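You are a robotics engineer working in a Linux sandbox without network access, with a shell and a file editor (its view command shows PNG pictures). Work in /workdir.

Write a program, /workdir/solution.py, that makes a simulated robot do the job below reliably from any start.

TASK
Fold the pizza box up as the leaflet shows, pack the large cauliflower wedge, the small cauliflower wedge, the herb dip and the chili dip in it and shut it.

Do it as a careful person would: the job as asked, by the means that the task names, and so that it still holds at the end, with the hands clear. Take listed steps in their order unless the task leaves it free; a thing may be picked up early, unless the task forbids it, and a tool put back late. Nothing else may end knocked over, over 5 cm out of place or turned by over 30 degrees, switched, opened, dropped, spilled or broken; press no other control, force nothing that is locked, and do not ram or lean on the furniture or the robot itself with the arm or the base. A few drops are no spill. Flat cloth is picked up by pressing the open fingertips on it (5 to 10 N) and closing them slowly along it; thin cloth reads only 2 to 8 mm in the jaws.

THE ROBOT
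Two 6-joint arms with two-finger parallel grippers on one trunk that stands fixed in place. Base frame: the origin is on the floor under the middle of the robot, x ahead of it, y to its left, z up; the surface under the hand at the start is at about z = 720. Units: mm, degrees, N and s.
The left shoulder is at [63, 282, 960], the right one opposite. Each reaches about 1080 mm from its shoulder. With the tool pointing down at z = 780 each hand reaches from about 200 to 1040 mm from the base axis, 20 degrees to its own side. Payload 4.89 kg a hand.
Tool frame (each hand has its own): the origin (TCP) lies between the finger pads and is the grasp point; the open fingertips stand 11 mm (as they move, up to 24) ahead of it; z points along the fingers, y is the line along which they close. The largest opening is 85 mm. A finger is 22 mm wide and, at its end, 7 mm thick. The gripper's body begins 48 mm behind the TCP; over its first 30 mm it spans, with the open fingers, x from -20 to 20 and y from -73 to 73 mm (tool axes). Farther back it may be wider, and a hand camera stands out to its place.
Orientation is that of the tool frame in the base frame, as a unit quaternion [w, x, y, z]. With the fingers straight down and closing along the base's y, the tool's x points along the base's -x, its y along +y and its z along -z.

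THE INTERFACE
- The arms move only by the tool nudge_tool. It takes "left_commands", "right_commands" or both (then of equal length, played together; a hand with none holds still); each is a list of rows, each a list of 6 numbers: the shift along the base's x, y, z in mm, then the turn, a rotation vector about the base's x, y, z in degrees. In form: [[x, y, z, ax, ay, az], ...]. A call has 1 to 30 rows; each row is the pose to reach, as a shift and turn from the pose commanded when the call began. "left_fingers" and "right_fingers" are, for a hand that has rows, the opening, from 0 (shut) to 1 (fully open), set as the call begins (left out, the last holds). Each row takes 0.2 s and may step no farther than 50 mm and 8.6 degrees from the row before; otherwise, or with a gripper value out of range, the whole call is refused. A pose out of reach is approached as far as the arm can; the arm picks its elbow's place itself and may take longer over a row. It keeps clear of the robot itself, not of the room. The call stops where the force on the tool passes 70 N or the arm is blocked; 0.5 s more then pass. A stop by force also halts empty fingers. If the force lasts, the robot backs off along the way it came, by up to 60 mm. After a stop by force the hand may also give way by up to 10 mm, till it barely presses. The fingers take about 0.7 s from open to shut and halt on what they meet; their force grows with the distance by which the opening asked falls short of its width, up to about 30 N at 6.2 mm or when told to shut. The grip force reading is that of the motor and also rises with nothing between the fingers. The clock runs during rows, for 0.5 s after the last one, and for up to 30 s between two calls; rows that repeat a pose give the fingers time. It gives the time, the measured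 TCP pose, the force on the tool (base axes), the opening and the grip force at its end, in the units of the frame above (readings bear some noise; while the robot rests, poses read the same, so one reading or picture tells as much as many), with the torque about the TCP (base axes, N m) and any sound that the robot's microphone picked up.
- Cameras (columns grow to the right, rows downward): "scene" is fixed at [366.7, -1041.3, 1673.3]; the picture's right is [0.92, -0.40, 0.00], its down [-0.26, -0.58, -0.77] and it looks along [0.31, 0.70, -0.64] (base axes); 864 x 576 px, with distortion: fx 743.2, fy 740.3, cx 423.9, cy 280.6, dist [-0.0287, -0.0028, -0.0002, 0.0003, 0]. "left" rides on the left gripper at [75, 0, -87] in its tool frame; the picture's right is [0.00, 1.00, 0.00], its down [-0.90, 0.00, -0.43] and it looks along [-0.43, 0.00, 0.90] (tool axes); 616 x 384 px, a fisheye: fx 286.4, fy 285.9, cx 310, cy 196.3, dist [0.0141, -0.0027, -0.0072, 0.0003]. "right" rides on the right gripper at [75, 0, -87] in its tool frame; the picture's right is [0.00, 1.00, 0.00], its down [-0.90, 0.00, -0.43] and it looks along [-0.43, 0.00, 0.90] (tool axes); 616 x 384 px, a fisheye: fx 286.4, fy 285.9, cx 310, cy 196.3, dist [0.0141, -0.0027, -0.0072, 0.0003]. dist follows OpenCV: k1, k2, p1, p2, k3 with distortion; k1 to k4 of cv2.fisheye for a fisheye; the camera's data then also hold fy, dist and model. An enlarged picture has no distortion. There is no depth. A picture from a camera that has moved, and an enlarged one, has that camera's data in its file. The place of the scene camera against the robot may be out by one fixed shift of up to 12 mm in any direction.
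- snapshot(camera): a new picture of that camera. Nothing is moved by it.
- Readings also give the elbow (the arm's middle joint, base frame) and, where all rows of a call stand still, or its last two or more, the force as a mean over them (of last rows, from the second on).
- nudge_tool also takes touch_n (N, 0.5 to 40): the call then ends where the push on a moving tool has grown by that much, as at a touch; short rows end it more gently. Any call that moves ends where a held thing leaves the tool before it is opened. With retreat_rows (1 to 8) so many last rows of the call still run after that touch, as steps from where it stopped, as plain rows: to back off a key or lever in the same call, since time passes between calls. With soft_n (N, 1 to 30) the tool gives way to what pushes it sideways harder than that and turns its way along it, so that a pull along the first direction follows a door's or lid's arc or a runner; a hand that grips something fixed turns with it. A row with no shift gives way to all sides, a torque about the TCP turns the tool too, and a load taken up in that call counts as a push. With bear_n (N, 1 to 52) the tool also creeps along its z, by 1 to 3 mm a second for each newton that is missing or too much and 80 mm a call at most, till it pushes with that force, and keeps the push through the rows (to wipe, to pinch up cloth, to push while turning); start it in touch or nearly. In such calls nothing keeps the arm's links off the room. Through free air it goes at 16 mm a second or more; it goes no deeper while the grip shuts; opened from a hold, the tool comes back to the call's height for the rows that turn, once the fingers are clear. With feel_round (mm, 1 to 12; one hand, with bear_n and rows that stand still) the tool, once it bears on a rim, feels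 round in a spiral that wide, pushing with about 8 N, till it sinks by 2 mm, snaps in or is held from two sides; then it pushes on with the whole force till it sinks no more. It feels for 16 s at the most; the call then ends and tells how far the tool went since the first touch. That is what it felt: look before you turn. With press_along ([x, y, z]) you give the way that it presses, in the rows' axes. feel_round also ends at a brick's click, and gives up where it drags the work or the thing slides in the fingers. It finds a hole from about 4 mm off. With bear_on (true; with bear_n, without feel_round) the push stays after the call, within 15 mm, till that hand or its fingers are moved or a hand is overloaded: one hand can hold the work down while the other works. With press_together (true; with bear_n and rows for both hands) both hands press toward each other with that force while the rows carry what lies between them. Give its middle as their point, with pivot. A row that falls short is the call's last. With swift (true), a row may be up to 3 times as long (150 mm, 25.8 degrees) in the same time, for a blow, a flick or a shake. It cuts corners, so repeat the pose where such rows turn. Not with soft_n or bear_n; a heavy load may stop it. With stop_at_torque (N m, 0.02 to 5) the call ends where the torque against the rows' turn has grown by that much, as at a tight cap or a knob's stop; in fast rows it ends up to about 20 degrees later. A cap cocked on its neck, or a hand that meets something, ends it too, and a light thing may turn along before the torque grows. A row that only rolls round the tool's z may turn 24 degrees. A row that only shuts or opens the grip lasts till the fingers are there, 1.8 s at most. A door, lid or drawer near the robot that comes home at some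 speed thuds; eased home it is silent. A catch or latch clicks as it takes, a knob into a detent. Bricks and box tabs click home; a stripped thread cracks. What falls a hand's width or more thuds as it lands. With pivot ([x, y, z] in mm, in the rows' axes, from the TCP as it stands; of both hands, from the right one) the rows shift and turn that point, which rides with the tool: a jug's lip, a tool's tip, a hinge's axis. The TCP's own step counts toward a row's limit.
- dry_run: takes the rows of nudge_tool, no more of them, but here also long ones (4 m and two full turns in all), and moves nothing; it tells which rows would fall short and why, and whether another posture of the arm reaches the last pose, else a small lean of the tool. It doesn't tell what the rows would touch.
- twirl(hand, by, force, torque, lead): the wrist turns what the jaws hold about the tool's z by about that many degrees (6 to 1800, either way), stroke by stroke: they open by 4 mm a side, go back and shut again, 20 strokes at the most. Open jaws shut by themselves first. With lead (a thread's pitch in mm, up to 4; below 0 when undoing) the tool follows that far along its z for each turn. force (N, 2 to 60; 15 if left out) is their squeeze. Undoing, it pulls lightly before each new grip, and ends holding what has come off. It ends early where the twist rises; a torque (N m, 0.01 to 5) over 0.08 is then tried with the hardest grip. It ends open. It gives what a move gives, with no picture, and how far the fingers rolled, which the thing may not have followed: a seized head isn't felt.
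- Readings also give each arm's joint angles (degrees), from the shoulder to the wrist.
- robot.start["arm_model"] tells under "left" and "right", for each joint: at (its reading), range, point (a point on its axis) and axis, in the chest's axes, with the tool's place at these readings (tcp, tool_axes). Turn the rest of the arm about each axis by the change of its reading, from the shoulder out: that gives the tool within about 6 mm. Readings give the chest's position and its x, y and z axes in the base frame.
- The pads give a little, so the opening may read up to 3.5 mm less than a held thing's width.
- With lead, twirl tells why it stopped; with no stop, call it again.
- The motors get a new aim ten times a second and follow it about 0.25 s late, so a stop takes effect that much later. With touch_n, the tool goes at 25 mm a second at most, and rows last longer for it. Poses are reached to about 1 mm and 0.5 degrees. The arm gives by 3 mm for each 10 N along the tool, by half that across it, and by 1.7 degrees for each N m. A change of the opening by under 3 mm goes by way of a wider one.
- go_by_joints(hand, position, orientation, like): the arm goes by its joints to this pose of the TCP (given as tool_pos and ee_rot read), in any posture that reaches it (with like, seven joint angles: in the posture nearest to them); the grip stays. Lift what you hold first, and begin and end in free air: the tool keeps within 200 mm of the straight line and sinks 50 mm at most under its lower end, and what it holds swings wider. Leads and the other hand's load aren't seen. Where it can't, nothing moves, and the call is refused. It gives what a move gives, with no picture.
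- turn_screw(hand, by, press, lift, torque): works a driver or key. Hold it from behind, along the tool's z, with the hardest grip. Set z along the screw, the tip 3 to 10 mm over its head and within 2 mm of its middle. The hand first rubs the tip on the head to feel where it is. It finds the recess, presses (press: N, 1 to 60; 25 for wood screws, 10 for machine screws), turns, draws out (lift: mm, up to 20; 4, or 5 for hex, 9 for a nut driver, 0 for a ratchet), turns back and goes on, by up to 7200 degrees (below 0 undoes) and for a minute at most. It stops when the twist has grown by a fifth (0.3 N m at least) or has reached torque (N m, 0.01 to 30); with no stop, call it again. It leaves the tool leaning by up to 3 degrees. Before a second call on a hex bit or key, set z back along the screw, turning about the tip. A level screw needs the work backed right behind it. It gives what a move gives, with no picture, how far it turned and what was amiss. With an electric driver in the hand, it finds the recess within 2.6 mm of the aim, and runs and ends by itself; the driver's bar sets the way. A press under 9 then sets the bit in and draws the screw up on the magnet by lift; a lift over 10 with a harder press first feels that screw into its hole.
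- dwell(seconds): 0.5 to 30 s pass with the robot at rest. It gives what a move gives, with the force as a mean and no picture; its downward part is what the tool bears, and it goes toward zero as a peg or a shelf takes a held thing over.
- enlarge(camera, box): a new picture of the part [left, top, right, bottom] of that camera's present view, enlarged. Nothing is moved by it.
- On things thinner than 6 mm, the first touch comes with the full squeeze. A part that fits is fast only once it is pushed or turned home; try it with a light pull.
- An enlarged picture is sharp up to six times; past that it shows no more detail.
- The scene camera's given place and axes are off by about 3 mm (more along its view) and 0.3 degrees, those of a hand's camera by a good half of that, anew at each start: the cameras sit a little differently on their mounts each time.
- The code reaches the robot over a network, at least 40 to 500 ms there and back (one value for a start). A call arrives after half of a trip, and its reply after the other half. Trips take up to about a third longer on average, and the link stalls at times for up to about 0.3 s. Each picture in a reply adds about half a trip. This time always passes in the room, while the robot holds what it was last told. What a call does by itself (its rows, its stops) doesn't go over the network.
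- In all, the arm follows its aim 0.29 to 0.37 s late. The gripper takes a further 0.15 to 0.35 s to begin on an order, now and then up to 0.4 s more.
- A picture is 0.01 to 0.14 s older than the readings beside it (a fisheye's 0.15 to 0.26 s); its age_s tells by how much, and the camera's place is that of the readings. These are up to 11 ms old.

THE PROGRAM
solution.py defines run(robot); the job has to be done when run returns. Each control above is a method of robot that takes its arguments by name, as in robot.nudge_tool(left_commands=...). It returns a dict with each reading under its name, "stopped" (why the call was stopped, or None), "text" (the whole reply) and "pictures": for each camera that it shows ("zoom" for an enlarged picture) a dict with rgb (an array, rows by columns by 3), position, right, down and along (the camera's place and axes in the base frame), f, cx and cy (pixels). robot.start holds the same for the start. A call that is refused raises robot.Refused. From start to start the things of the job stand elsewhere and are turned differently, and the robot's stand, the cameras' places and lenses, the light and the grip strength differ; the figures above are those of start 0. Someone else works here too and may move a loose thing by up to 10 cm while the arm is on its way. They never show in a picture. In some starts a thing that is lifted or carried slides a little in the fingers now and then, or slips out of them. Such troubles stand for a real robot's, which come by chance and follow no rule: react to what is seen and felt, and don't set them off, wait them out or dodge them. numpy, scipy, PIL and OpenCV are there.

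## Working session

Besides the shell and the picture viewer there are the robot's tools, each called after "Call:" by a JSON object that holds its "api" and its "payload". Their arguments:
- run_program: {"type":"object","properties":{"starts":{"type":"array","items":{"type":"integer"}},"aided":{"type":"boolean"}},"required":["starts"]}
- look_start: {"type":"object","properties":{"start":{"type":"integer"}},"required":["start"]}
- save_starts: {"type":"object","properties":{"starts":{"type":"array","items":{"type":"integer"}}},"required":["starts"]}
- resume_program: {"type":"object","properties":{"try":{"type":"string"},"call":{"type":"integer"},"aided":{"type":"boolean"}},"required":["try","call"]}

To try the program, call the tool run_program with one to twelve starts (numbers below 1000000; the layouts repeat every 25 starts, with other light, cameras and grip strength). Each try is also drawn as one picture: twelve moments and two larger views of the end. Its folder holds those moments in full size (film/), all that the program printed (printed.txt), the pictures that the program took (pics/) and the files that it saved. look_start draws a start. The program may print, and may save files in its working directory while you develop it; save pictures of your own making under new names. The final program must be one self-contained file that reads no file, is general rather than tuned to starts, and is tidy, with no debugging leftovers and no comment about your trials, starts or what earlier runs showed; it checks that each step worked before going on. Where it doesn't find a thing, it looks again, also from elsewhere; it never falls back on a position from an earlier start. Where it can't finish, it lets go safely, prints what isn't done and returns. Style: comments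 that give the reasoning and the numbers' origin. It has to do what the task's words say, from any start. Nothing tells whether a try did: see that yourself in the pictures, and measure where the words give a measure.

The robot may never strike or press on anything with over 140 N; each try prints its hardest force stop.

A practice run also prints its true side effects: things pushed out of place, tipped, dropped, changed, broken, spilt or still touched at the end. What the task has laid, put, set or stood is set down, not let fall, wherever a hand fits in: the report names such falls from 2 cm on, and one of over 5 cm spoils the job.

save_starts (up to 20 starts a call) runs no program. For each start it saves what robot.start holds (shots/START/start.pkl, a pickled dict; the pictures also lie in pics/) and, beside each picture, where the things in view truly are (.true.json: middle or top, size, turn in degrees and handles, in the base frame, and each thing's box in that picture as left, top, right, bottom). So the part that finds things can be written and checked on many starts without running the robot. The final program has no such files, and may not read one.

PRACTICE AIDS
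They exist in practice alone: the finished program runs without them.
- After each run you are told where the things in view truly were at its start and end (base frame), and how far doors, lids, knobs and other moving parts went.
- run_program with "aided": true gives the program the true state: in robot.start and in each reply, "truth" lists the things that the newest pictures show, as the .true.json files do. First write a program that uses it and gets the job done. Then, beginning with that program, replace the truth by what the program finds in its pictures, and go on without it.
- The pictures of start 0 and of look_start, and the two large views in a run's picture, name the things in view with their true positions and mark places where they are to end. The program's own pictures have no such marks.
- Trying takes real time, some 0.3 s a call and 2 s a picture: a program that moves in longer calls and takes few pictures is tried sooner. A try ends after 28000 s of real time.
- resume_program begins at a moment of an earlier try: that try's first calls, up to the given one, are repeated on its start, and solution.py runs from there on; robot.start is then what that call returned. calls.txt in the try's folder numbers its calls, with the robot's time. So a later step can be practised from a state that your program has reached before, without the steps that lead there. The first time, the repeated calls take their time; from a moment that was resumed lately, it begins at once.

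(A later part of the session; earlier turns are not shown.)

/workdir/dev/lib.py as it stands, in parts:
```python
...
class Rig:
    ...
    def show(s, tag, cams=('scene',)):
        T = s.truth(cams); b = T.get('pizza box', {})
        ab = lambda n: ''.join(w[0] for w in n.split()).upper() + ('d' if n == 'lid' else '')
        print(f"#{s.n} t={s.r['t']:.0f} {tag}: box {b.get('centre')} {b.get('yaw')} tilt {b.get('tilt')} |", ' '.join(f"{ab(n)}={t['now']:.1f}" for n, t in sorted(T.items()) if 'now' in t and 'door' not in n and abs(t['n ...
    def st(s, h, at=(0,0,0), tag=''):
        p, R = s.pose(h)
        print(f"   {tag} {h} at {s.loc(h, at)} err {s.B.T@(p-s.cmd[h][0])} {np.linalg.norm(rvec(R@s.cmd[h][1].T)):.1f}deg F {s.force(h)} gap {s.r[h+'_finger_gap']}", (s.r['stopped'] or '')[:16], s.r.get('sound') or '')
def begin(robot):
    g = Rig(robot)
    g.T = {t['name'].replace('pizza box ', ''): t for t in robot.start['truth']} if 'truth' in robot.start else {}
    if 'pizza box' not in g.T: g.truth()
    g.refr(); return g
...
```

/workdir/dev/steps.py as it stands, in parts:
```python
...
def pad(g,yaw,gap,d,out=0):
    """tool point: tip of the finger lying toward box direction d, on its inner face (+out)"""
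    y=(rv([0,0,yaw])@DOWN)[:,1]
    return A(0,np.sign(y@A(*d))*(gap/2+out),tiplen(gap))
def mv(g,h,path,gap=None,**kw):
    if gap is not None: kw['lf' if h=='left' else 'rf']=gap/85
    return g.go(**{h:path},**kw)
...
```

```bash
cd /workdir; cat dev/lib.py; cat dev/steps.py; cat dev/e1.py; cat dev/mk.sh
```

```text
import numpy as np
import cv2
from scipy.spatial.transform import Rotation as Rot

DOWN = np.diag([-1.0, 1.0, -1.0])
def rv(v): return Rot.from_rotvec(np.radians(np.asarray(v, float))).as_matrix()
def rvec(R): return np.degrees(Rot.from_matrix(R).as_rotvec())
def quat(q): return Rot.from_quat([q[1], q[2], q[3], q[0]]).as_matrix()
def A(*x): return np.array(x, float)
np.set_printoptions(precision=1, suppress=True, linewidth=200)

class Rig:
    def __init__(s, robot):
        s.robot = robot; s.r = robot.start; s.cmd = {}; s.open = {}
        for h in ('left', 'right'):
            s.sync(h); s.open[h] = s.r[h+'_finger_gap']/85
        s.o = A(0,0,720); s.B = np.eye(3); s.n = 0
    def pose(s, h): return np.array(s.r[h+'_tool_pos']), quat(s.r[h+'_ee_rot'])
    def force(s, h): return s.B.T @ np.array(s.r[h+'_contact_force'])
    def sync(s, h): s.cmd[h] = s.pose(h)
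    def frame(s, x, y, yaw): s.o = A(x, y, 720); s.B = rv([0,0,yaw])
    def P(s, p, yaw=0, lean=(0,0), at=(0,0,0)):
        """box-frame point p of tool point at; lean = direction (u,v) the body leans to, in degrees"""
        R = s.B @ rv([-lean[1], lean[0], 0]) @ rv([0,0,yaw]) @ DOWN
        return s.o + s.B @ A(*p) - R @ A(*at), R
    def loc(s, h, at=(0,0,0)):
        p, R = s.pose(h); return s.B.T @ (p + R @ A(*at) - s.o)
    def go(s, left=None, right=None, lf=None, rf=None, step=45, turn=8, hold=0, **kw):
        paths = {h: p for h, p in (('left', left), ('right', right)) if p is not None}
        paths = {h: [s.cmd[h]] + (p if isinstance(p, list) else [p]) for h, p in paths.items()}
        m = max(len(p) for p in paths.values())
        for p in paths.values(): p += [p[-1]] * (m - len(p))
        rows = {h: [] for h in paths}
        for i in range(1, m):
            n = 1
            for p in paths.values():
                n = max(n, int(np.ceil(np.linalg.norm(p[i][0]-p[i-1][0])/step - 1e-6)), int(np.ceil(np.linalg.norm(rvec(p[i][1] @ p[i-1][1].T))/turn - 1e-6)))
            for h, p in paths.items():
                w = rvec(p[i][1] @ p[i-1][1].T)
                for k in range(1, n+1):
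                    rows[h].append((p[i-1][0] + (p[i][0]-p[i-1][0])*k/n, rv(w*k/n) @ p[i-1][1]))
        for h in rows: rows[h] += [rows[h][-1]] * hold
        N = len(next(iter(rows.values())))
        for a in range(0, N, 30):
            args = dict(kw)
            for h, f in (('left', lf), ('right', rf)):
                if h not in rows: continue
                p0, R0 = s.cmd[h]
                args[h+'_commands'] = [[float(x) for x in (*(p-p0), *rvec(R @ R0.T))] for p, R in rows[h][a:a+30]]
                if f is not None and a == 0: args[h+'_fingers'] = float(f); s.open[h] = f
            s.r = s.robot.nudge_tool(**args); s.n += 1
            for h in rows:
                if s.r['stopped'] or 'bear_n' in kw or 'soft_n' in kw: s.sync(h)
                else: s.cmd[h] = rows[h][a:a+30][-1]
            if s.r['stopped']:
                if 'touch_n' not in kw: print('STOP', s.r['stopped'])
                return False
        return True
    def shift(s, h, d):
        p, R = s.cmd[h]; return p + s.B @ A(*d), R
    def truth(s, cams=('scene',)):
        T = {}
        for c in cams:
            r = s.robot.snapshot(camera=c); s.n += 1
            for t in r['truth']: T[t['name'].replace('pizza box ', '')] = t
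        s.T = T
        return T
    def refr(s, T=None):
        b = (T or s.T)['pizza box']; s.frame(b['centre'][0], b['centre'][1], b['yaw'] - 180)
    def show(s, tag, cams=('scene',)):
        T = s.truth(cams); b = T.get('pizza box', {})
        ab = lambda n: ''.join(w[0] for w in n.split()).upper() + ('d' if n == 'lid' else '')
        print(f"#{s.n} t={s.r['t']:.0f} {tag}: box {b.get('centre')} {b.get('yaw')} tilt {b.get('tilt')} |", ' '.join(f"{ab(n)}={t['now']:.1f}" for n, t in sorted(T.items()) if 'now' in t and 'door' not in n and abs(t['now']) > 0.4))
    def st(s, h, at=(0,0,0), tag=''):
        p, R = s.pose(h)
        print(f"   {tag} {h} at {s.loc(h, at)} err {s.B.T@(p-s.cmd[h][0])} {np.linalg.norm(rvec(R@s.cmd[h][1].T)):.1f}deg F {s.force(h)} gap {s.r[h+'_finger_gap']}", (s.r['stopped'] or '')[:16], s.r.get('sound') or '')
def begin(robot):
    g = Rig(robot)
    g.T = {t['name'].replace('pizza box ', ''): t for t in robot.start['truth']} if 'truth' in robot.start else {}
    if 'pizza box' not in g.T: g.truth()
    g.refr(); return g
def hold(g, h, p, yaw, lean, n=30, f=1):
    key = 'lf' if h == 'left' else 'rf'
    tip = (0,0,11 if f == 1 else 23.5)
    g.go(**{h: g.P((p[0],p[1],14), yaw, lean, at=tip), key: f}, hold=1)
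    g.go(**{h: g.shift(h,(0,0,-20))}, touch_n=3, step=3)
    g.go(**{h: g.cmd[h]}, bear_n=n, bear_on=True, hold=6, press_along=[0,0,-1])
def turn(g, pose, pt, axis, deg, follow=1.0, at=(0,0,0)):
    """pose after its point `at` is swung about a box-frame line; the tool turns by the share follow"""
    c = g.o + g.B @ A(*pt); a = g.B @ A(*axis)
    q = pose[0] + pose[1] @ A(*at)
    R = rv(a*deg*follow) @ pose[1]
    return c + rv(a*deg) @ (q - c) - R @ A(*at), R
EDGE={(728,-59):528,(736,-64):585,(724,-69):545,(728,-89):585,(739,-22):595,(741,-101):595,(736,-89):592,(800,-81):632,(807,50):632,(789,-66):597,(738,-92):597,(819,-53):587}
YAW={'left':-90,'right':90}
def sin(d): return np.sin(np.radians(d))
def cos(d): return np.cos(np.radians(d))
def tiplen(gap): return 23.9-57*(1-np.sqrt(1-(gap/114-0.113)**2))
def pad(g,yaw,gap,d,out=0):
    """tool point: tip of the finger lying toward box direction d, on its inner face (+out)"""
    y=(rv([0,0,yaw])@DOWN)[:,1]
    return A(0,np.sign(y@A(*d))*(gap/2+out),tiplen(gap))
def mv(g,h,path,gap=None,**kw):
    if gap is not None: kw['lf' if h=='left' else 'rf']=gap/85
    return g.go(**{h:path},**kw)
def up(g,h,z=110):
    p=g.B.T@(g.cmd[h][0]-g.o)
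    if p[2]<z: mv(g,h,g.shift(h,(0,0,z-p[2])))
def over(g,h,pose,gap=None,z=110,**kw):
    """up, across and down to pose"""
    top=lambda q:(A(q[0][0],q[0][1],max(q[0][2],720+z)),q[1])
    mv(g,h,[top(g.cmd[h])]) if g.cmd[h][0][2]<719+z else None
    mv(g,h,[top(pose),pose],gap,hold=1,**kw)
def press(g,h,p,lean,n,gap=55,yaw=None):
    over(g,h,g.P((p[0],p[1],14),YAW[h] if yaw is None else yaw,lean,at=(0,0,tiplen(gap))),gap)
    mv(g,h,g.shift(h,(0,0,-20)),touch_n=3,step=3)
    bear(g,h,n)
def bear(g,h,n): mv(g,h,g.cmd[h],bear_n=n,bear_on=True,hold=5,press_along=[0,0,-1])
def drag(g,h,x,y,yaw,n=12):
    o=A(x,y,720); B=rv([0,0,yaw]); D=B@g.B.T
    bear(g,h,n); p,R=g.cmd[h]
    mv(g,h,(o+D@(p-g.o),D@R),bear_n=n,bear_on=True,press_along=[0,0,-1],step=12,turn=3)
    g.frame(x,y,yaw)
def look(g,tag=''):
    g.show(tag,('scene','left','right')); g.refr()
def edge_push(g,h,d,n):
    """touch the table, then push along d till the force is n"""
    d=A(*d)
    mv(g,h,g.shift(h,(0,0,-18)),touch_n=2,step=3)
    mv(g,h,g.shift(h,7*d+A(0,0,-1)))
    for i in range(12):
        mv(g,h,g.shift(h,1.5*d),hold=2)
        if -g.force(h)@d>n: return True
def side(g,s,v=-55):
    h='right'; at=pad(g,90,85,(s,0,0)); H=A(s*101.5,v,1.5); R=54.8
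    P=lambda a,z,lean:g.P((s*(101.5+a),v,z),90,(s*lean,0),at=at)
    if s<0:
        over(g,h,P(R+8,-12,15),85)
        path=[P(R*cos(t)-3+(-13.5)*np.tan(np.radians(15))*-1*0-3.6*(1-t/90),R*sin(t)-12,15*min(1,(90-t)/40)) for t in range(0,57,8)]
    else:
        over(g,h,P(R+7,10,3),85)
        edge_push(g,h,(-s,0,0),12); g.st(h,at)
        c0=g.cmd[h]
        path=[turn(g,c0,H,(0,-s,0),t,0,at) for t in range(8,49,8)]
        path=[(p+g.B@A(-s*0.75*(i+1),0,0),Q) for i,(p,Q) in enumerate(path)]
    mv(g,h,path+[P(15,38,3),P(0,37,3),P(-14,36,3),P(-26,35,3)],turn=8.5,hold=1)
    g.st(h,at); g.show('side')
    mv(g,h,[P(5,45,3),P(28,50,3),P(30,80,3)],step=25)
def ear(g,s,e,h,last,tilt=25,lean=5):
    yaw=YAW[h]; z=26
    a0=z*np.tan(np.radians(tilt))
    def P(a,b,gap,out): # a: inward from the side's crease, b: outward along v from the ear's crease
        return g.P((s*(101.5-a),e*(104.5+b),z),yaw,(s*lean,0),at=pad(g,yaw,gap,(-s,0,0),out))
    over(g,h,P(-a0-25,42,0,7),0)
    mv(g,h,[P(-a0,42,0,7),P(20,36,0,7),P(36,24,0,7),P(42,16,0,7)],step=12,hold=1); g.show('e1')
    mv(g,h,[P(36,16,35,0),P(36,16,72,0)],72,hold=2); g.show('e2')
    mv(g,h,[P(35,-8,72,0)],step=12)
    mv(g,h,[P(33,-14,42,0)],42,hold=1); g.show('e3')
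    mv(g,h,[P(28,-36,42,0)],step=12)
    mv(g,h,[P(last-6,-36,last,0)],last,hold=3); g.show('e4')
    mv(g,h,[P(18,-36,45,0),P(28,-36,65,0)],65,hold=1)
    up(g,h)
def slide(g,x,y,yaw):
    pts={'left':((0,45),(0,25)),'right':((0,-250),(0,-10))}
    at=(0,0,tiplen(55))
    ps={h:g.P((*p,14),YAW[h],l,at=at) for h,(p,l) in pts.items()}
    top=lambda q:(q[0]+A(0,0,100),q[1])
    g.go(**{h:[top(p),p] for h,p in ps.items()},lf=55/85,rf=55/85,hold=1)
    for h in ps: mv(g,h,g.shift(h,(0,0,-20)),touch_n=3,step=3)
    g.go(**{h:g.shift(h,(0,0,-3)) for h in ps},hold=2); g.st('left'); g.st('right')
    o=A(x,y,720); B=rv([0,0,yaw]); D=B@g.B.T
    g.go(**{h:(o+D@(g.cmd[h][0]-g.o),D@g.cmd[h][1]) for h in ps},step=12,turn=3,hold=2); g.st('left'); g.st('right')
    g.frame(x,y,yaw)
    g.go(**{h:g.shift(h,(0,0,15)) for h in ps})
def park(g,h):
    e=1 if h=='left' else -1
    over(g,h,g.P((0,e*190,130),YAW[h],(0,e*15)))
def run(robot):
    g = begin(robot)
    ed=EDGE[(int(g.o[0]),int(g.o[1]))]
    slide(g,ed+115,g.o[1]-40,0); look(g,'slide')
    press(g,'left',(0,45),(0,25),40); look(g,'drag')
    side(g,-1)
    side(g,1); look(g,'far')
    ear(g,-1,-1,'right',9)
    ear(g,1,-1,'right',9); look(g,'ear')
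    park(g,'left'); press(g,'right',(0,-40),(0,-25),30); look(g)
    ear(g,-1,1,'left',17)
    ear(g,1,1,'left',17); look(g,'ear')
    print('done')
#!/bin/sh
cd /workdir; cat dev/lib.py dev/steps.py dev/$1.py > solution.py
```

```bash
cd /workdir; cat runs/016_start4/printed.txt | head -80; ls runs/016_start4 runs/016_start4/*/ | head -80; cat dev/cam.py
```

```text
    left at [-0.5 53.2 25.5] err [-0.7  0.5  3. ] 0.1deg F [-1.7 -0.8  5.3] gap 55.3  
    right at [  -2.  -254.8   24. ] err [0.2 0.1 2.7] 0.2deg F [-1.2  0.9  5.1] gap 55.6  
    left at [-27.7  17.   25.1] err [-0.2  1.7  2.6] 0.3deg F [1.4 3.  9. ] gap 56.3  
    right at [ -56.8 -291.    24.1] err [0.  0.1 2.8] 0.4deg F [1.4 1.4 5.4] gap 56.0  
#9 t=12 slide: box [723.0, -55.0, 722.0] -178.0 tilt 0 | 
#16 t=21 drag: box [723.0, -55.0, 721.0] -178.0 tilt 0 | 
    right at [-77.2 -56.1  35.1] err [-1.5 -1.  -0.3] 0.5deg F [-4.9  1.2 -0.2] gap 85.4  
#20 t=31 side: box [725.0, -55.0, 721.0] -177.0 tilt 0 | RS=122.7
    right at [157.7 -55.8   0.2] err [ 3.6 -1.   0.8] 0.5deg F [12.5 -0.2  1.3] gap 85.7  
    right at [ 76.2 -55.2  36.2] err [ 0.6 -0.2  0.9] 0.4deg F [ 3.1 -1.1  2.4] gap 85.1  
#29 t=46 side: box [724.0, -55.0, 721.0] -178.0 tilt 0 | LS=127.2 RS=63.1
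#33 t=48 far: box [724.0, -55.0, 721.0] -178.0 tilt 0 | LS=65.3 RS=63.1
#37 t=55 e1: box [724.0, -55.0, 721.0] -178.0 tilt 0 | LS=65.3 RBE=85.1 RS=76.4
#39 t=58 e2: box [724.0, -55.0, 721.0] -178.0 tilt 0 | LS=65.3 RBE=84.7 RS=71.4
#42 t=61 e3: box [724.0, -55.0, 721.0] -178.0 tilt 0 | LS=65.3 RBE=125.9 RS=78.9
#45 t=65 e4: box [724.0, -55.0, 721.0] -178.0 tilt 0 | LS=65.3 RBE=172.0 RS=80.7
#50 t=74 e1: box [724.0, -55.0, 721.0] -178.0 tilt 0 | LBE=83.7 LS=79.0 RBE=92.6 RS=58.2
#52 t=76 e2: box [724.0, -55.0, 721.0] -178.0 tilt 0 | LBE=84.3 LS=72.5 RBE=92.6 RS=58.2
#55 t=80 e3: box [724.0, -55.0, 721.0] -178.0 tilt 0 | LBE=122.0 LS=80.5 RBE=92.6 RS=58.2
#58 t=84 e4: box [724.0, -55.0, 721.0] -178.0 tilt 0 | LBE=172.0 LS=83.5 RBE=92.6 RS=58.2
#63 t=87 ear: box [724.0, -55.0, 721.0] -178.0 tilt 0 | LBE=92.9 LS=60.4 RBE=92.6 RS=58.2
STOP stopped in row 2 (left hand): the held thing left the tool; the commanded pose is now the measured one
#71 t=98 : box [724.0, -55.0, 721.0] -178.0 tilt 0 | LBE=92.9 LS=60.4 RBE=92.6 RS=58.2
#74 t=105 e1: box [724.0, -55.0, 721.0] -178.0 tilt 0 | LBE=92.9 LS=60.4 RBE=92.6 RFE=85.1 RS=74.4
#76 t=107 e2: box [724.0, -55.0, 721.0] -178.0 tilt 0 | LBE=92.9 LS=60.4 RBE=92.6 RFE=84.7 RS=63.7
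#79 t=111 e3: box [724.0, -55.0, 721.0] -178.0 tilt 0 | LBE=92.9 LS=60.4 RBE=92.6 RFE=124.1 RS=78.0
#82 t=115 e4: box [724.0, -55.0, 721.0] -178.0 tilt 0 | LBE=92.9 LS=60.4 RBE=92.6 RFE=165.8 RS=82.4
#87 t=124 e1: box [724.0, -55.0, 721.0] -178.0 tilt 0 | LBE=92.9 LFE=85.8 LS=75.8 RBE=92.6 RFE=87.8 RS=58.4
#89 t=126 e2: box [724.0, -55.0, 721.0] -178.0 tilt 0 | LBE=92.9 LFE=86.3 LS=70.6 RBE=92.6 RFE=87.8 RS=58.4
#92 t=129 e3: box [724.0, -55.0, 721.0] -178.0 tilt 0 | LBE=92.9 LFE=125.9 LS=78.9 RBE=92.6 RFE=87.8 RS=58.4
#95 t=133 e4: box [724.0, -55.0, 721.0] -178.0 tilt 0 | LBE=92.9 LFE=163.9 LS=82.7 RBE=92.6 RFE=87.8 RS=58.4
#100 t=136 ear: box [725.0, -55.0, 721.0] -178.0 tilt 0 | LBE=92.9 LFE=87.1 LS=58.7 RBE=92.6 RFE=87.8 RS=58.4
done
runs/016_start4:
calls.txt
film
film.png
pics
printed.txt
solution.py

runs/016_start4/film/:
00_0s.png
01_13s.png
02_31s.png
03_46s.png
04_55s.png
05_65s.png
06_80s.png
07_95s.png
08_105s.png
09_115s.png
10_130s.png
11_137s.png

runs/016_start4/pics/:
000_left.json
000_left.png
000_right.json
000_right.png
000_scene.json
000_scene.png
009_scene.json
009_scene.png
010_left.json
010_left.png
011_right.json
011_right.png
017_scene.json
017_scene.png
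018_left.json
018_left.png
019_right.json
019_right.png
024_scene.json
024_scene.png
035_scene.json
035_scene.png
037_scene.json
037_scene.png
038_left.json
038_left.png
039_right.json
039_right.png
044_scene.json
044_scene.png
046_scene.json
046_scene.png
049_scene.json
049_scene.png
052_scene.json
052_scene.png
058_scene.json
058_scene.png
060_scene.json
060_scene.png
063_scene.json
063_scene.png
066_scene.json
066_scene.png
069_scene.json
069_scene.png
070_left.json
070_left.png
071_right.json
071_right.png
078_scene.json
078_scene.png
079_left.json
079_left.png
080_right.json
080_right.png
084_scene.json
import numpy as np, cv2, json
def load(png):
    c=json.load(open(png[:-4]+'.json')); c['rgb']=cv2.imread(png)[:,:,::-1].copy(); return c
def project(c,P):
    P=np.asarray(P,float); d=P-np.array(c['position'])
    x=d@np.array(c['right']); y=d@np.array(c['down']); z=d@np.array(c['along'])
    f=c['f']; fy=c.get('fy',f); m=c.get('model'); k=c.get('dist')
    if m=='fisheye':
        r=np.hypot(x,y)+1e-9; th=np.arctan2(r,z); t2=th*th
        td=th*(1+t2*(k[0]+t2*(k[1]+t2*(k[2]+t2*k[3]))))
        a=x/r*td; b=y/r*td
    else:
        a=x/z; b=y/z
        if k is not None:
            r2=a*a+b*b; s=1+r2*(k[0]+r2*(k[1]+r2*k[4]))
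            a,b=a*s+2*k[2]*a*b+k[3]*(r2+2*a*a), b*s+k[2]*(r2+2*b*b)+2*k[3]*a*b
    return np.stack([c['cx']+f*a,c['cy']+fy*b],-1)
def ortho(c,o,yaw,ur,vr,z,s):
    # picture: columns along v, rows along u
    u=np.arange(ur[0],ur[1],1/s); v=np.arange(vr[0],vr[1],1/s)
    V,U=np.meshgrid(v,u); a=np.radians(yaw)
    P=np.stack([o[0]+U*np.cos(a)-V*np.sin(a),o[1]+U*np.sin(a)+V*np.cos(a),U*0+z],-1)
    p=project(c,P).astype(np.float32)
    return cv2.remap(c['rgb'],p[...,0],p[...,1],cv2.INTER_CUBIC)
```

View /workdir/runs/016_start4/film.png

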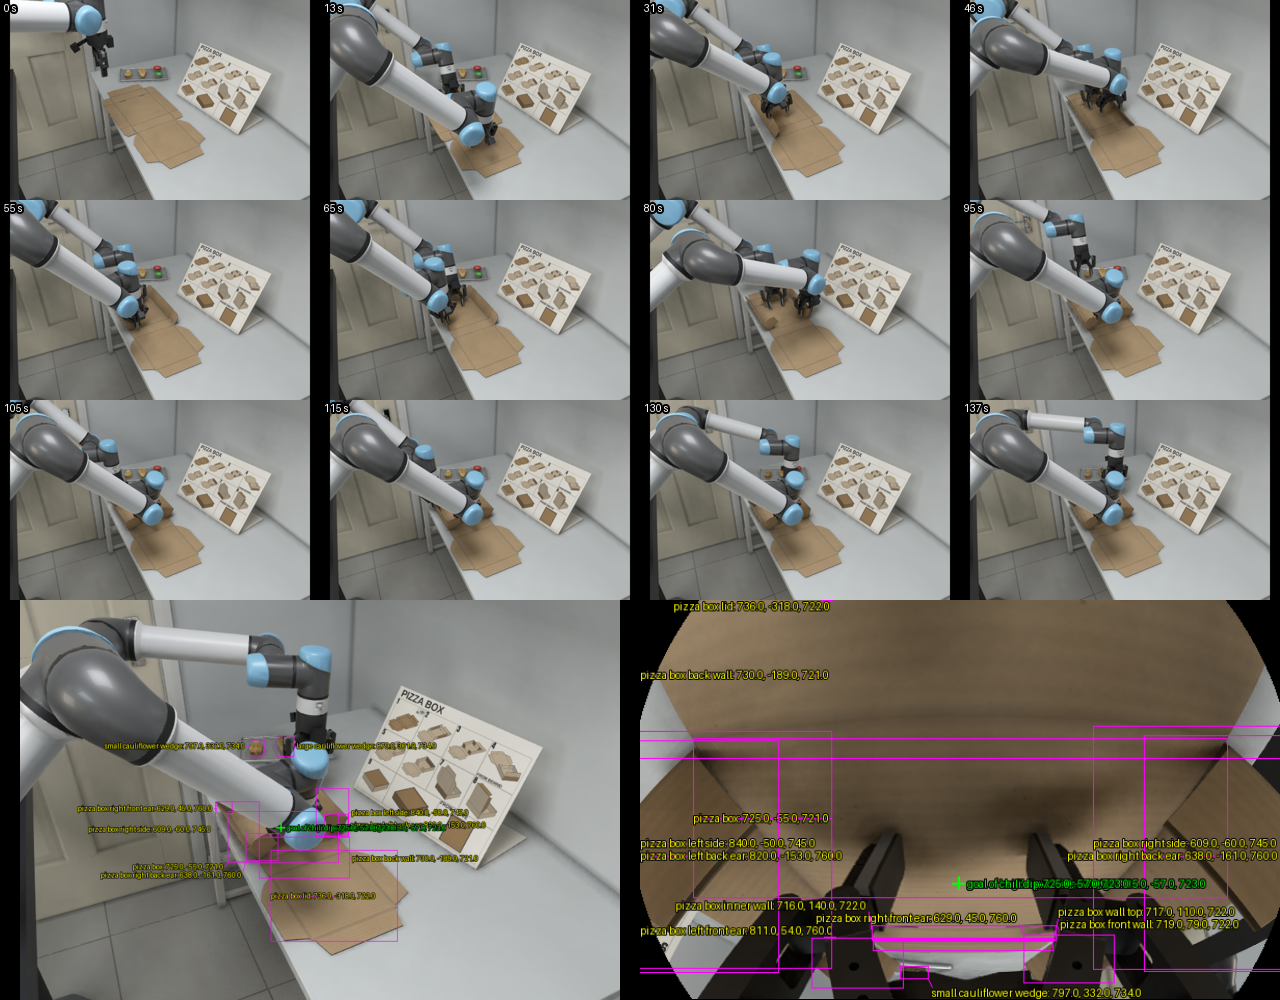

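```bash
cd /workdir; ls runs; ls runs/001*/pics runs/001*; ls start0/pics; cat shots/4/pics/000_scene.true.json | head -c 6000
```

```text
002_start4
003_start2
004_start2
005_start2
006_start2
007_start2
008_start2
009_start2
010_start2
011_start2
012_start2
013_start2
014_start2
015_start4
016_start4
000_left.json
000_left.png
000_right.json
000_right.png
000_scene.json
000_scene.png
{"time_s": 0.0, "things": [{"name": "pizza box", "centre": [739.0, -22.0, 721.0], "size": [203.0, 213.0, 3.0], "yaw": -175.0, "tilt": 0, "foot_top_z": [720.0, 723.0], "box": [299, 267, 458, 364]}, {"name": "large cauliflower wedge", "centre": [879.0, 301.0, 734.0], "size": [107.0, 54.0, 20.0], "yaw": 70.0, "tilt": 0, "foot_top_z": [724.0, 743.0], "box": [370, 195, 394, 225]}, {"name": "pizza box inside", "top": [739.0, -24.0, 723.0], "size": [176.0, 176.0], "yaw": -175.0}, {"name": "small cauliflower wedge", "centre": [797.0, 332.0, 734.0], "size": [84.0, 42.0, 20.0], "yaw": -110.0, "tilt": 0, "foot_top_z": [724.0, 743.0], "box": [330, 201, 351, 224]}, {"name": "herb dip", "centre": [955.0, 231.0, 734.0], "size": [52.0, 52.0, 21.0], "yaw": 70.0, "tilt": 0, "foot_top_z": [724.0, 745.0], "box": [415, 207, 440, 226]}, {"name": "chili dip", "centre": [983.0, 309.0, 734.0], "size": [52.0, 52.0, 21.0], "yaw": 70.0, "tilt": 0, "foot_top_z": [724.0, 745.0], "box": [412, 189, 437, 208]}, {"name": "door lever", "centre": [489.0, 672.0, 1021.0], "handles": [[458.0, 594.0, 1022.0]], "moves": "turns", "axis": [0.0, -1.0, 0.0], "pivot": [528.0, 652.0, 1020.0], "now": -0.0, "shut_open": [0.0, 40.0]}, {"name": "pizza box right back ear", "centre": [622.0, -166.0, 721.0], "handles": [[629.0, -188.0, 721.0]], "moves": "turns", "axis": [-1.0, -0.09, 0.0], "pivot": [619.0, -137.0, 721.0], "now": 0.0, "shut_open":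 [90.0, 0.0], "box": [319, 363, 363, 394]}, {"name": "pizza box right side", "centre": [610.0, -34.0, 721.0], "moves": "turns", "axis": [-0.09, 1.0, 0.0], "pivot": [638.0, -32.0, 721.0], "now": 0.0, "shut_open": [90.0, 0.0], "box": [272, 298, 349, 374]}, {"name": "pizza box right lid wing", "centre": [645.0, -299.0, 721.0], "handles": [[629.0, -313.0, 721.0]], "moves": "turns", "axis": [-0.09, 1.0, 0.0], "pivot": [666.0, -294.0, 721.0], "now": 0.0, "shut_open": [90.0, 0.0], "box": [357, 385, 431, 470]}, {"name": "pizza box back wall", "centre": [751.0, -156.0, 721.0], "moves": "turns", "axis": [-1.0, -0.09, 0.0], "pivot": [748.0, -129.0, 721.0], "now": -0.0, "shut_open": [90.0, 0.0], "box": [350, 326, 475, 385]}, {"name": "pizza box inner wall", "centre": [721.0, 172.0, 721.0], "handles": [[719.0, 191.0, 721.0]], "moves": "turns", "axis": [1.0, 0.09, 0.0], "pivot": [723.0, 145.0, 721.0], "now": 0.0, "shut_open": [90.0, 0.0], "box": [280, 241, 382, 281]}, {"name": "pizza box right front ear", "centre": [598.0, 98.0, 721.0], "handles": [[600.0, 121.0, 721.0]], "moves": "turns", "axis": [1.0, 0.09, 0.0], "pivot": [600.0, 69.0, 721.0], "now": -0.0, "shut_open": [90.0, 0.0], "box": [265, 282, 299, 307]}, {"name": "pizza box lid", "centre": [763.0, -285.0, 721.0], "moves": "turns", "axis": [-1.0, -0.09, 0.0], "pivot": [753.0, -183.0, 721.0], "now": 0.0, "shut_open": [90.0, 0.0], "box": [368, 344, 548, 469]}, {"name": "pizza box wall top", "centre": [724.0, 142.0, 721.0], "moves": "turns", "axis": [1.0, 0.09, 0.0], "pivot": [724.0, 139.0, 721.0], "now": -0.0, "shut_open": [90.0, 0.0], "box": [288, 253, 383, 282]}, {"name": "pizza box front wall", "centre": [726.0, 111.0, 721.0], "moves": "turns", "axis": [1.0, 0.09, 0.0], "pivot": [729.0, 84.0, 721.0], "now": -0.0, "shut_open":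 [90.0, 0.0], "box": [288, 254, 399, 297]}]}ls: cannot access 'runs/001*/pics': No such file or directory
ls: cannot access 'runs/001*': No such file or directory
```

```bash
cd /workdir; ls runs/002_start4/pics; ls dev; ls *.png dev/*.png 2>/dev/null; cat runs/016_start4/calls.txt | tail -12
```

```text
000_left.json
000_left.png
000_right.json
000_right.png
000_scene.json
000_scene.png
001_zoom.json
001_zoom.png
002_zoom.json
002_zoom.png
003_zoom.json
003_zoom.png
004_zoom.json
004_zoom.png
005_zoom.json
005_zoom.png
006_zoom.json
006_zoom.png
007_zoom.json
007_zoom.png
008_zoom.json
008_zoom.png
009_zoom.json
009_zoom.png
010_zoom.json
010_zoom.png
011_zoom.json
011_zoom.png
cam.py
e1.py
lib.py
mk.sh
mos.py
steps.py
tab.py
89 126.0 s snapshot
90 127.5 s nudge_tool
91 129.4 s nudge_tool
92 129.6 s snapshot
93 130.9 s nudge_tool
94 132.6 s nudge_tool
95 132.8 s snapshot
96 134.9 s nudge_tool
97 136.2 s nudge_tool
98 136.4 s snapshot
99 136.7 s snapshot
100 136.9 s snapshot
```

View /workdir/runs/002_start4/pics/001_zoom.png

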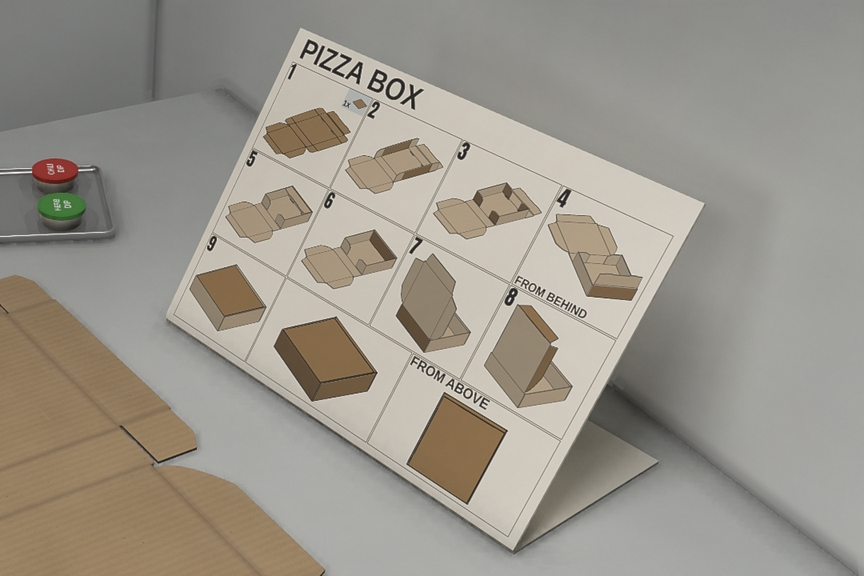

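View /workdir/runs/016_start4/pics/079_left.png

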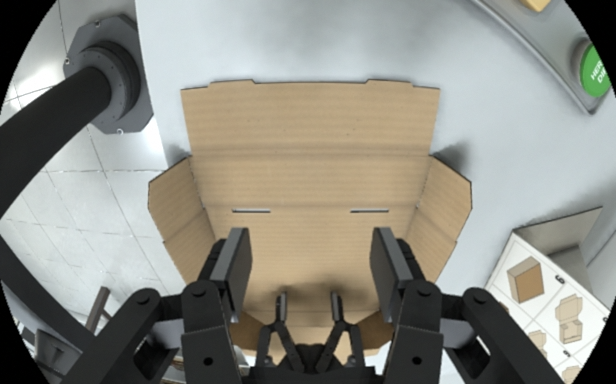

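```bash
cd /workdir; for i in 003 004 005 006 007 008 009 010 011 012 013 014; do echo == $i; grep -h '^#' runs/${i}_*/printed.txt | cut -c1-170 | awk 'NR<=40' | grep -E 'RS=1[2-9]|LS=1[2-9]|E=-' | head -14; done
```

```text
== 003
== 004
== 005
== 006
== 007
== 008
== 009
== 010
== 011
== 012
== 013
#60 t=134 30: box [730.0, -69.0, 721.0] -179.0 tilt 0 | RS=12.0
#61 t=134 60: box [730.0, -69.0, 721.0] -179.0 tilt 0 | RS=12.0
== 014
#60 t=144 30: box [730.0, -69.0, 721.0] -179.0 tilt 0 | RBE=-24.1 RFE=-24.2 RS=84.5
```

```bash
cd /workdir; cat runs/014_*/printed.txt | cut -c1-170; sed -n '/^def run/,$p' runs/014_*/solution.py; cat runs/015_*/printed.txt | cut -c1-170
```

```text
    right at [-129.2  -51.2   42. ] err [-4.6 -0.8  2.5] 1.2deg F [-13.8  -2.    9.3] gap 85.8  
#14 t=23 (90, -3, 0, 12): box [729.0, -69.0, 721.0] -179.0 tilt 0 | RS=50.4
#16 t=25 free: box [729.0, -69.0, 721.0] -179.0 tilt 0 | RS=21.1
60 [-7.8  2.   2.1] pushed 57.7 free 27.0 10s 27.0
75 [-4.9 -1.3  2.3] pushed 70.7 free 34.6 10s 34.6
90 [-3.6 -0.1 -0.2] pushed 87.6 free 44.5 10s 44.5
110 [-4.6 -0.5 -1.6] pushed 107.1 free 55.5 10s 55.5
130 [-3.2 -1.2  3.5] pushed 125.8 free 66.4 10s 66.4
150 [-7.7  2.4  8.4] pushed 142.2 free 76.9 10s 76.9
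165 [-7.2 -4.7 14.8] pushed 151.8 free 84.5 10s 84.5
#60 t=144 30: box [730.0, -69.0, 721.0] -179.0 tilt 0 | RBE=-24.1 RFE=-24.2 RS=84.5
done
def run(robot):
    g = begin(robot)
    hold(g,'left',(25,50),90,(0,25),45)
    yaw,half,lean,follow,N,ex=(90,-42.5,-3,0,12,3)
    g.truth(); g.refr()
    tip=A(0,0,11 if half<0 else 23.5)+ (g.P((0,0,0),yaw)[1].T@g.B@A(half,0,0))
    g.go(right=g.P((-163,-50,10), yaw, (lean,0), at=tip), rf=int(half<0), hold=2)
    g.go(right=g.shift('right',(0,0,-18)), touch_n=2, step=3)
    g.go(right=g.shift('right',(7,0,-1)))
    for i in range(12):
        g.go(right=g.shift('right',(1.5,0,0)),hold=2)
        if g.force('right')[0]<-N: break
    c0=g.cmd['right']
    path=[turn(g,c0,(-101.5,0,1.5),(0,1,0),t,follow,tip) for t in (8,16,24,32,40,48,56)]
    path=[(p+g.B@A(ex*(i+1)/4,0,0),R) for i,(p,R) in enumerate(path)]
    g.go(right=path,turn=8.5)
    g.st('right',tip); g.show((yaw,lean,follow,N))
    g.go(right=[g.shift('right',(-40,0,0)),g.shift('right',(-40,0,40))]); g.show('free'); g.refr()
    tip=A(0,0,23.5)+ (g.P((0,0,0),0)[1].T@g.B@A(11,0,0))
    g.go(right=g.P((-170,-50,50),0,at=tip),rf=0)
    a3=20
    for a in (60,75,90,110,130,150,165):
        r=np.radians(a)
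        def pt(t):
            t=np.radians(t)
            if t<np.pi/2: return (-101.5-55*np.cos(t)-1.5*np.sin(t),-50,max(3,55*np.sin(t)-15))
            return (-101.5-40*np.cos(t)-1.5*np.sin(t),-50,1.5+40*np.sin(t)-1.5*np.cos(t))
        p=A(*pt(a3)); g.go(right=[g.P(p+A(-25,0,0),0,at=tip)])
        g.go(right=[g.P(pt(t),0,at=tip) for t in np.arange(a3,a+7.9,8).clip(0,a)],hold=3)
        F=g.force('right'); a1=g.truth()['right side']['now']
        g.go(right=[g.P(pt(t),0,at=tip) for t in np.arange(a,89,-8)]+[g.P((-175,-50,35),0,at=tip)],step=12)
        a2=g.truth()['right side']['now']; robot.dwell(seconds=10); a3=g.truth()['right side']['now']
        print(a,F,'pushed',a1,'free',a2,'10s',a3)
    robot.dwell(seconds=30); g.show('30')
    print('done')
#9 t=14 drag: box [720.0, -60.0, 721.0] -176.0 tilt 0 | 
    right at [-77.4 -54.1  35.1] err [-1.8  0.8 -0.2] 0.3deg F [-5.3  0.8  0.7] gap 85.0  
#12 t=23 side: box [720.0, -60.0, 721.0] -176.0 tilt 0 | RS=125.1
#16 t=25 near: box [720.0, -60.0, 721.0] -176.0 tilt 0 | RS=64.4
    right at [155.4 -56.    0.7] err [ 3.5 -1.   1.6] 0.4deg F [12.1 -1.7  0.3] gap 85.5  
    right at [ 76.9 -55.5  37.8] err [ 1.3 -0.6  2.4] 0.5deg F [3.  0.2 2.5] gap 85.1  
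#25 t=40 side: box [719.0, -60.0, 721.0] -176.0 tilt 0 | LS=122.7 RS=64.4
#29 t=42 far: box [719.0, -60.0, 721.0] -176.0 tilt 0 | LS=62.7 RS=64.4
#33 t=50 e1: box [719.0, -60.0, 721.0] -176.0 tilt 0 | LS=62.7 RBE=99.6 RS=74.2
#35 t=52 e2: box [719.0, -60.0, 721.0] -176.0 tilt 0 | LS=62.7 RBE=122.5 RS=29.2
#37 t=54 e3: box [719.0, -60.0, 721.0] -176.0 tilt 0 | LS=62.7 RBE=172.0 RS=19.6
    right at [-103.9  -69.3   49.3] err [-0.3 -0.8 -0.1] 0.3deg F [0.7 0.4 0.3] gap 0.0  
#39 t=56 e4: box [719.0, -60.0, 721.0] -176.0 tilt 0 | LS=62.7 RBE=163.0 RS=39.4
#44 t=60 ear: box [719.0, -60.0, 721.0] -176.0 tilt 0 | LS=62.7 RBE=98.5 RS=40.3
#47 t=66 e1: box [719.0, -60.0, 721.0] -176.0 tilt 0 | LBE=98.9 LS=74.1 RBE=98.5 RS=40.3
#49 t=68 e2: box [719.0, -60.0, 721.0] -176.0 tilt 0 | LBE=139.9 LS=29.4 RBE=98.5 RS=40.3
#51 t=71 e3: box [719.0, -60.0, 721.0] -176.0 tilt 0 | LBE=172.0 LS=18.7 RBE=98.4 RS=40.3
    right at [102.7 -68.4  49. ] err [-0.9  0.1 -0.4] 0.3deg F [ 0.2 -1.  -0.2] gap 0.1  
#53 t=73 e4: box [719.0, -60.0, 721.0] -176.0 tilt 0 | LBE=162.6 LS=38.6 RBE=98.4 RS=40.3
#58 t=76 ear: box [719.0, -60.0, 721.0] -176.0 tilt 0 | LBE=97.9 LS=39.1 RBE=98.4 RS=40.3
done
```

```bash
cd /workdir; cat > dev/e2.py <<'E'
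def run(robot):
    g = begin(robot); g.show('start')
    h='right'; s=-1; v=-55; at=pad(g,90,85,(s,0,0))
    P=lambda a,z,lean:g.P((s*(101.5+a),v,z),90,(s*lean,0),at=at)
    robot.dwell(seconds=30); g.show('held')
    mv(g,h,[P(5,45,3),P(36,42,3)],step=25); g.show('free')
    for k in range(2):
        for i in range(3):
            mv(g,h,[P(15,38,3),P(0,37,3),P(-14,36,3),P(-26,35,3)],hold=1)
            if i==2: g.show('pushed')
            mv(g,h,[P(5,45,3),P(36,42,3)],step=25)
        g.show('free')
    for a,z in ((-31,31),(-35,27),(-38,24),(-40,21)):
        mv(g,h,[P(15,38,3),P(0,37,3),P(-14,36,3),P(-26,35,3),P(a,z,3)],hold=1); g.st(h,at); g.show('pushed')
        mv(g,h,[P(-26,35,3),P(5,45,3),P(36,42,3)],step=25); g.show('free')
    print('done')
E
dev/mk.sh e2
```

```text
(no output)
```

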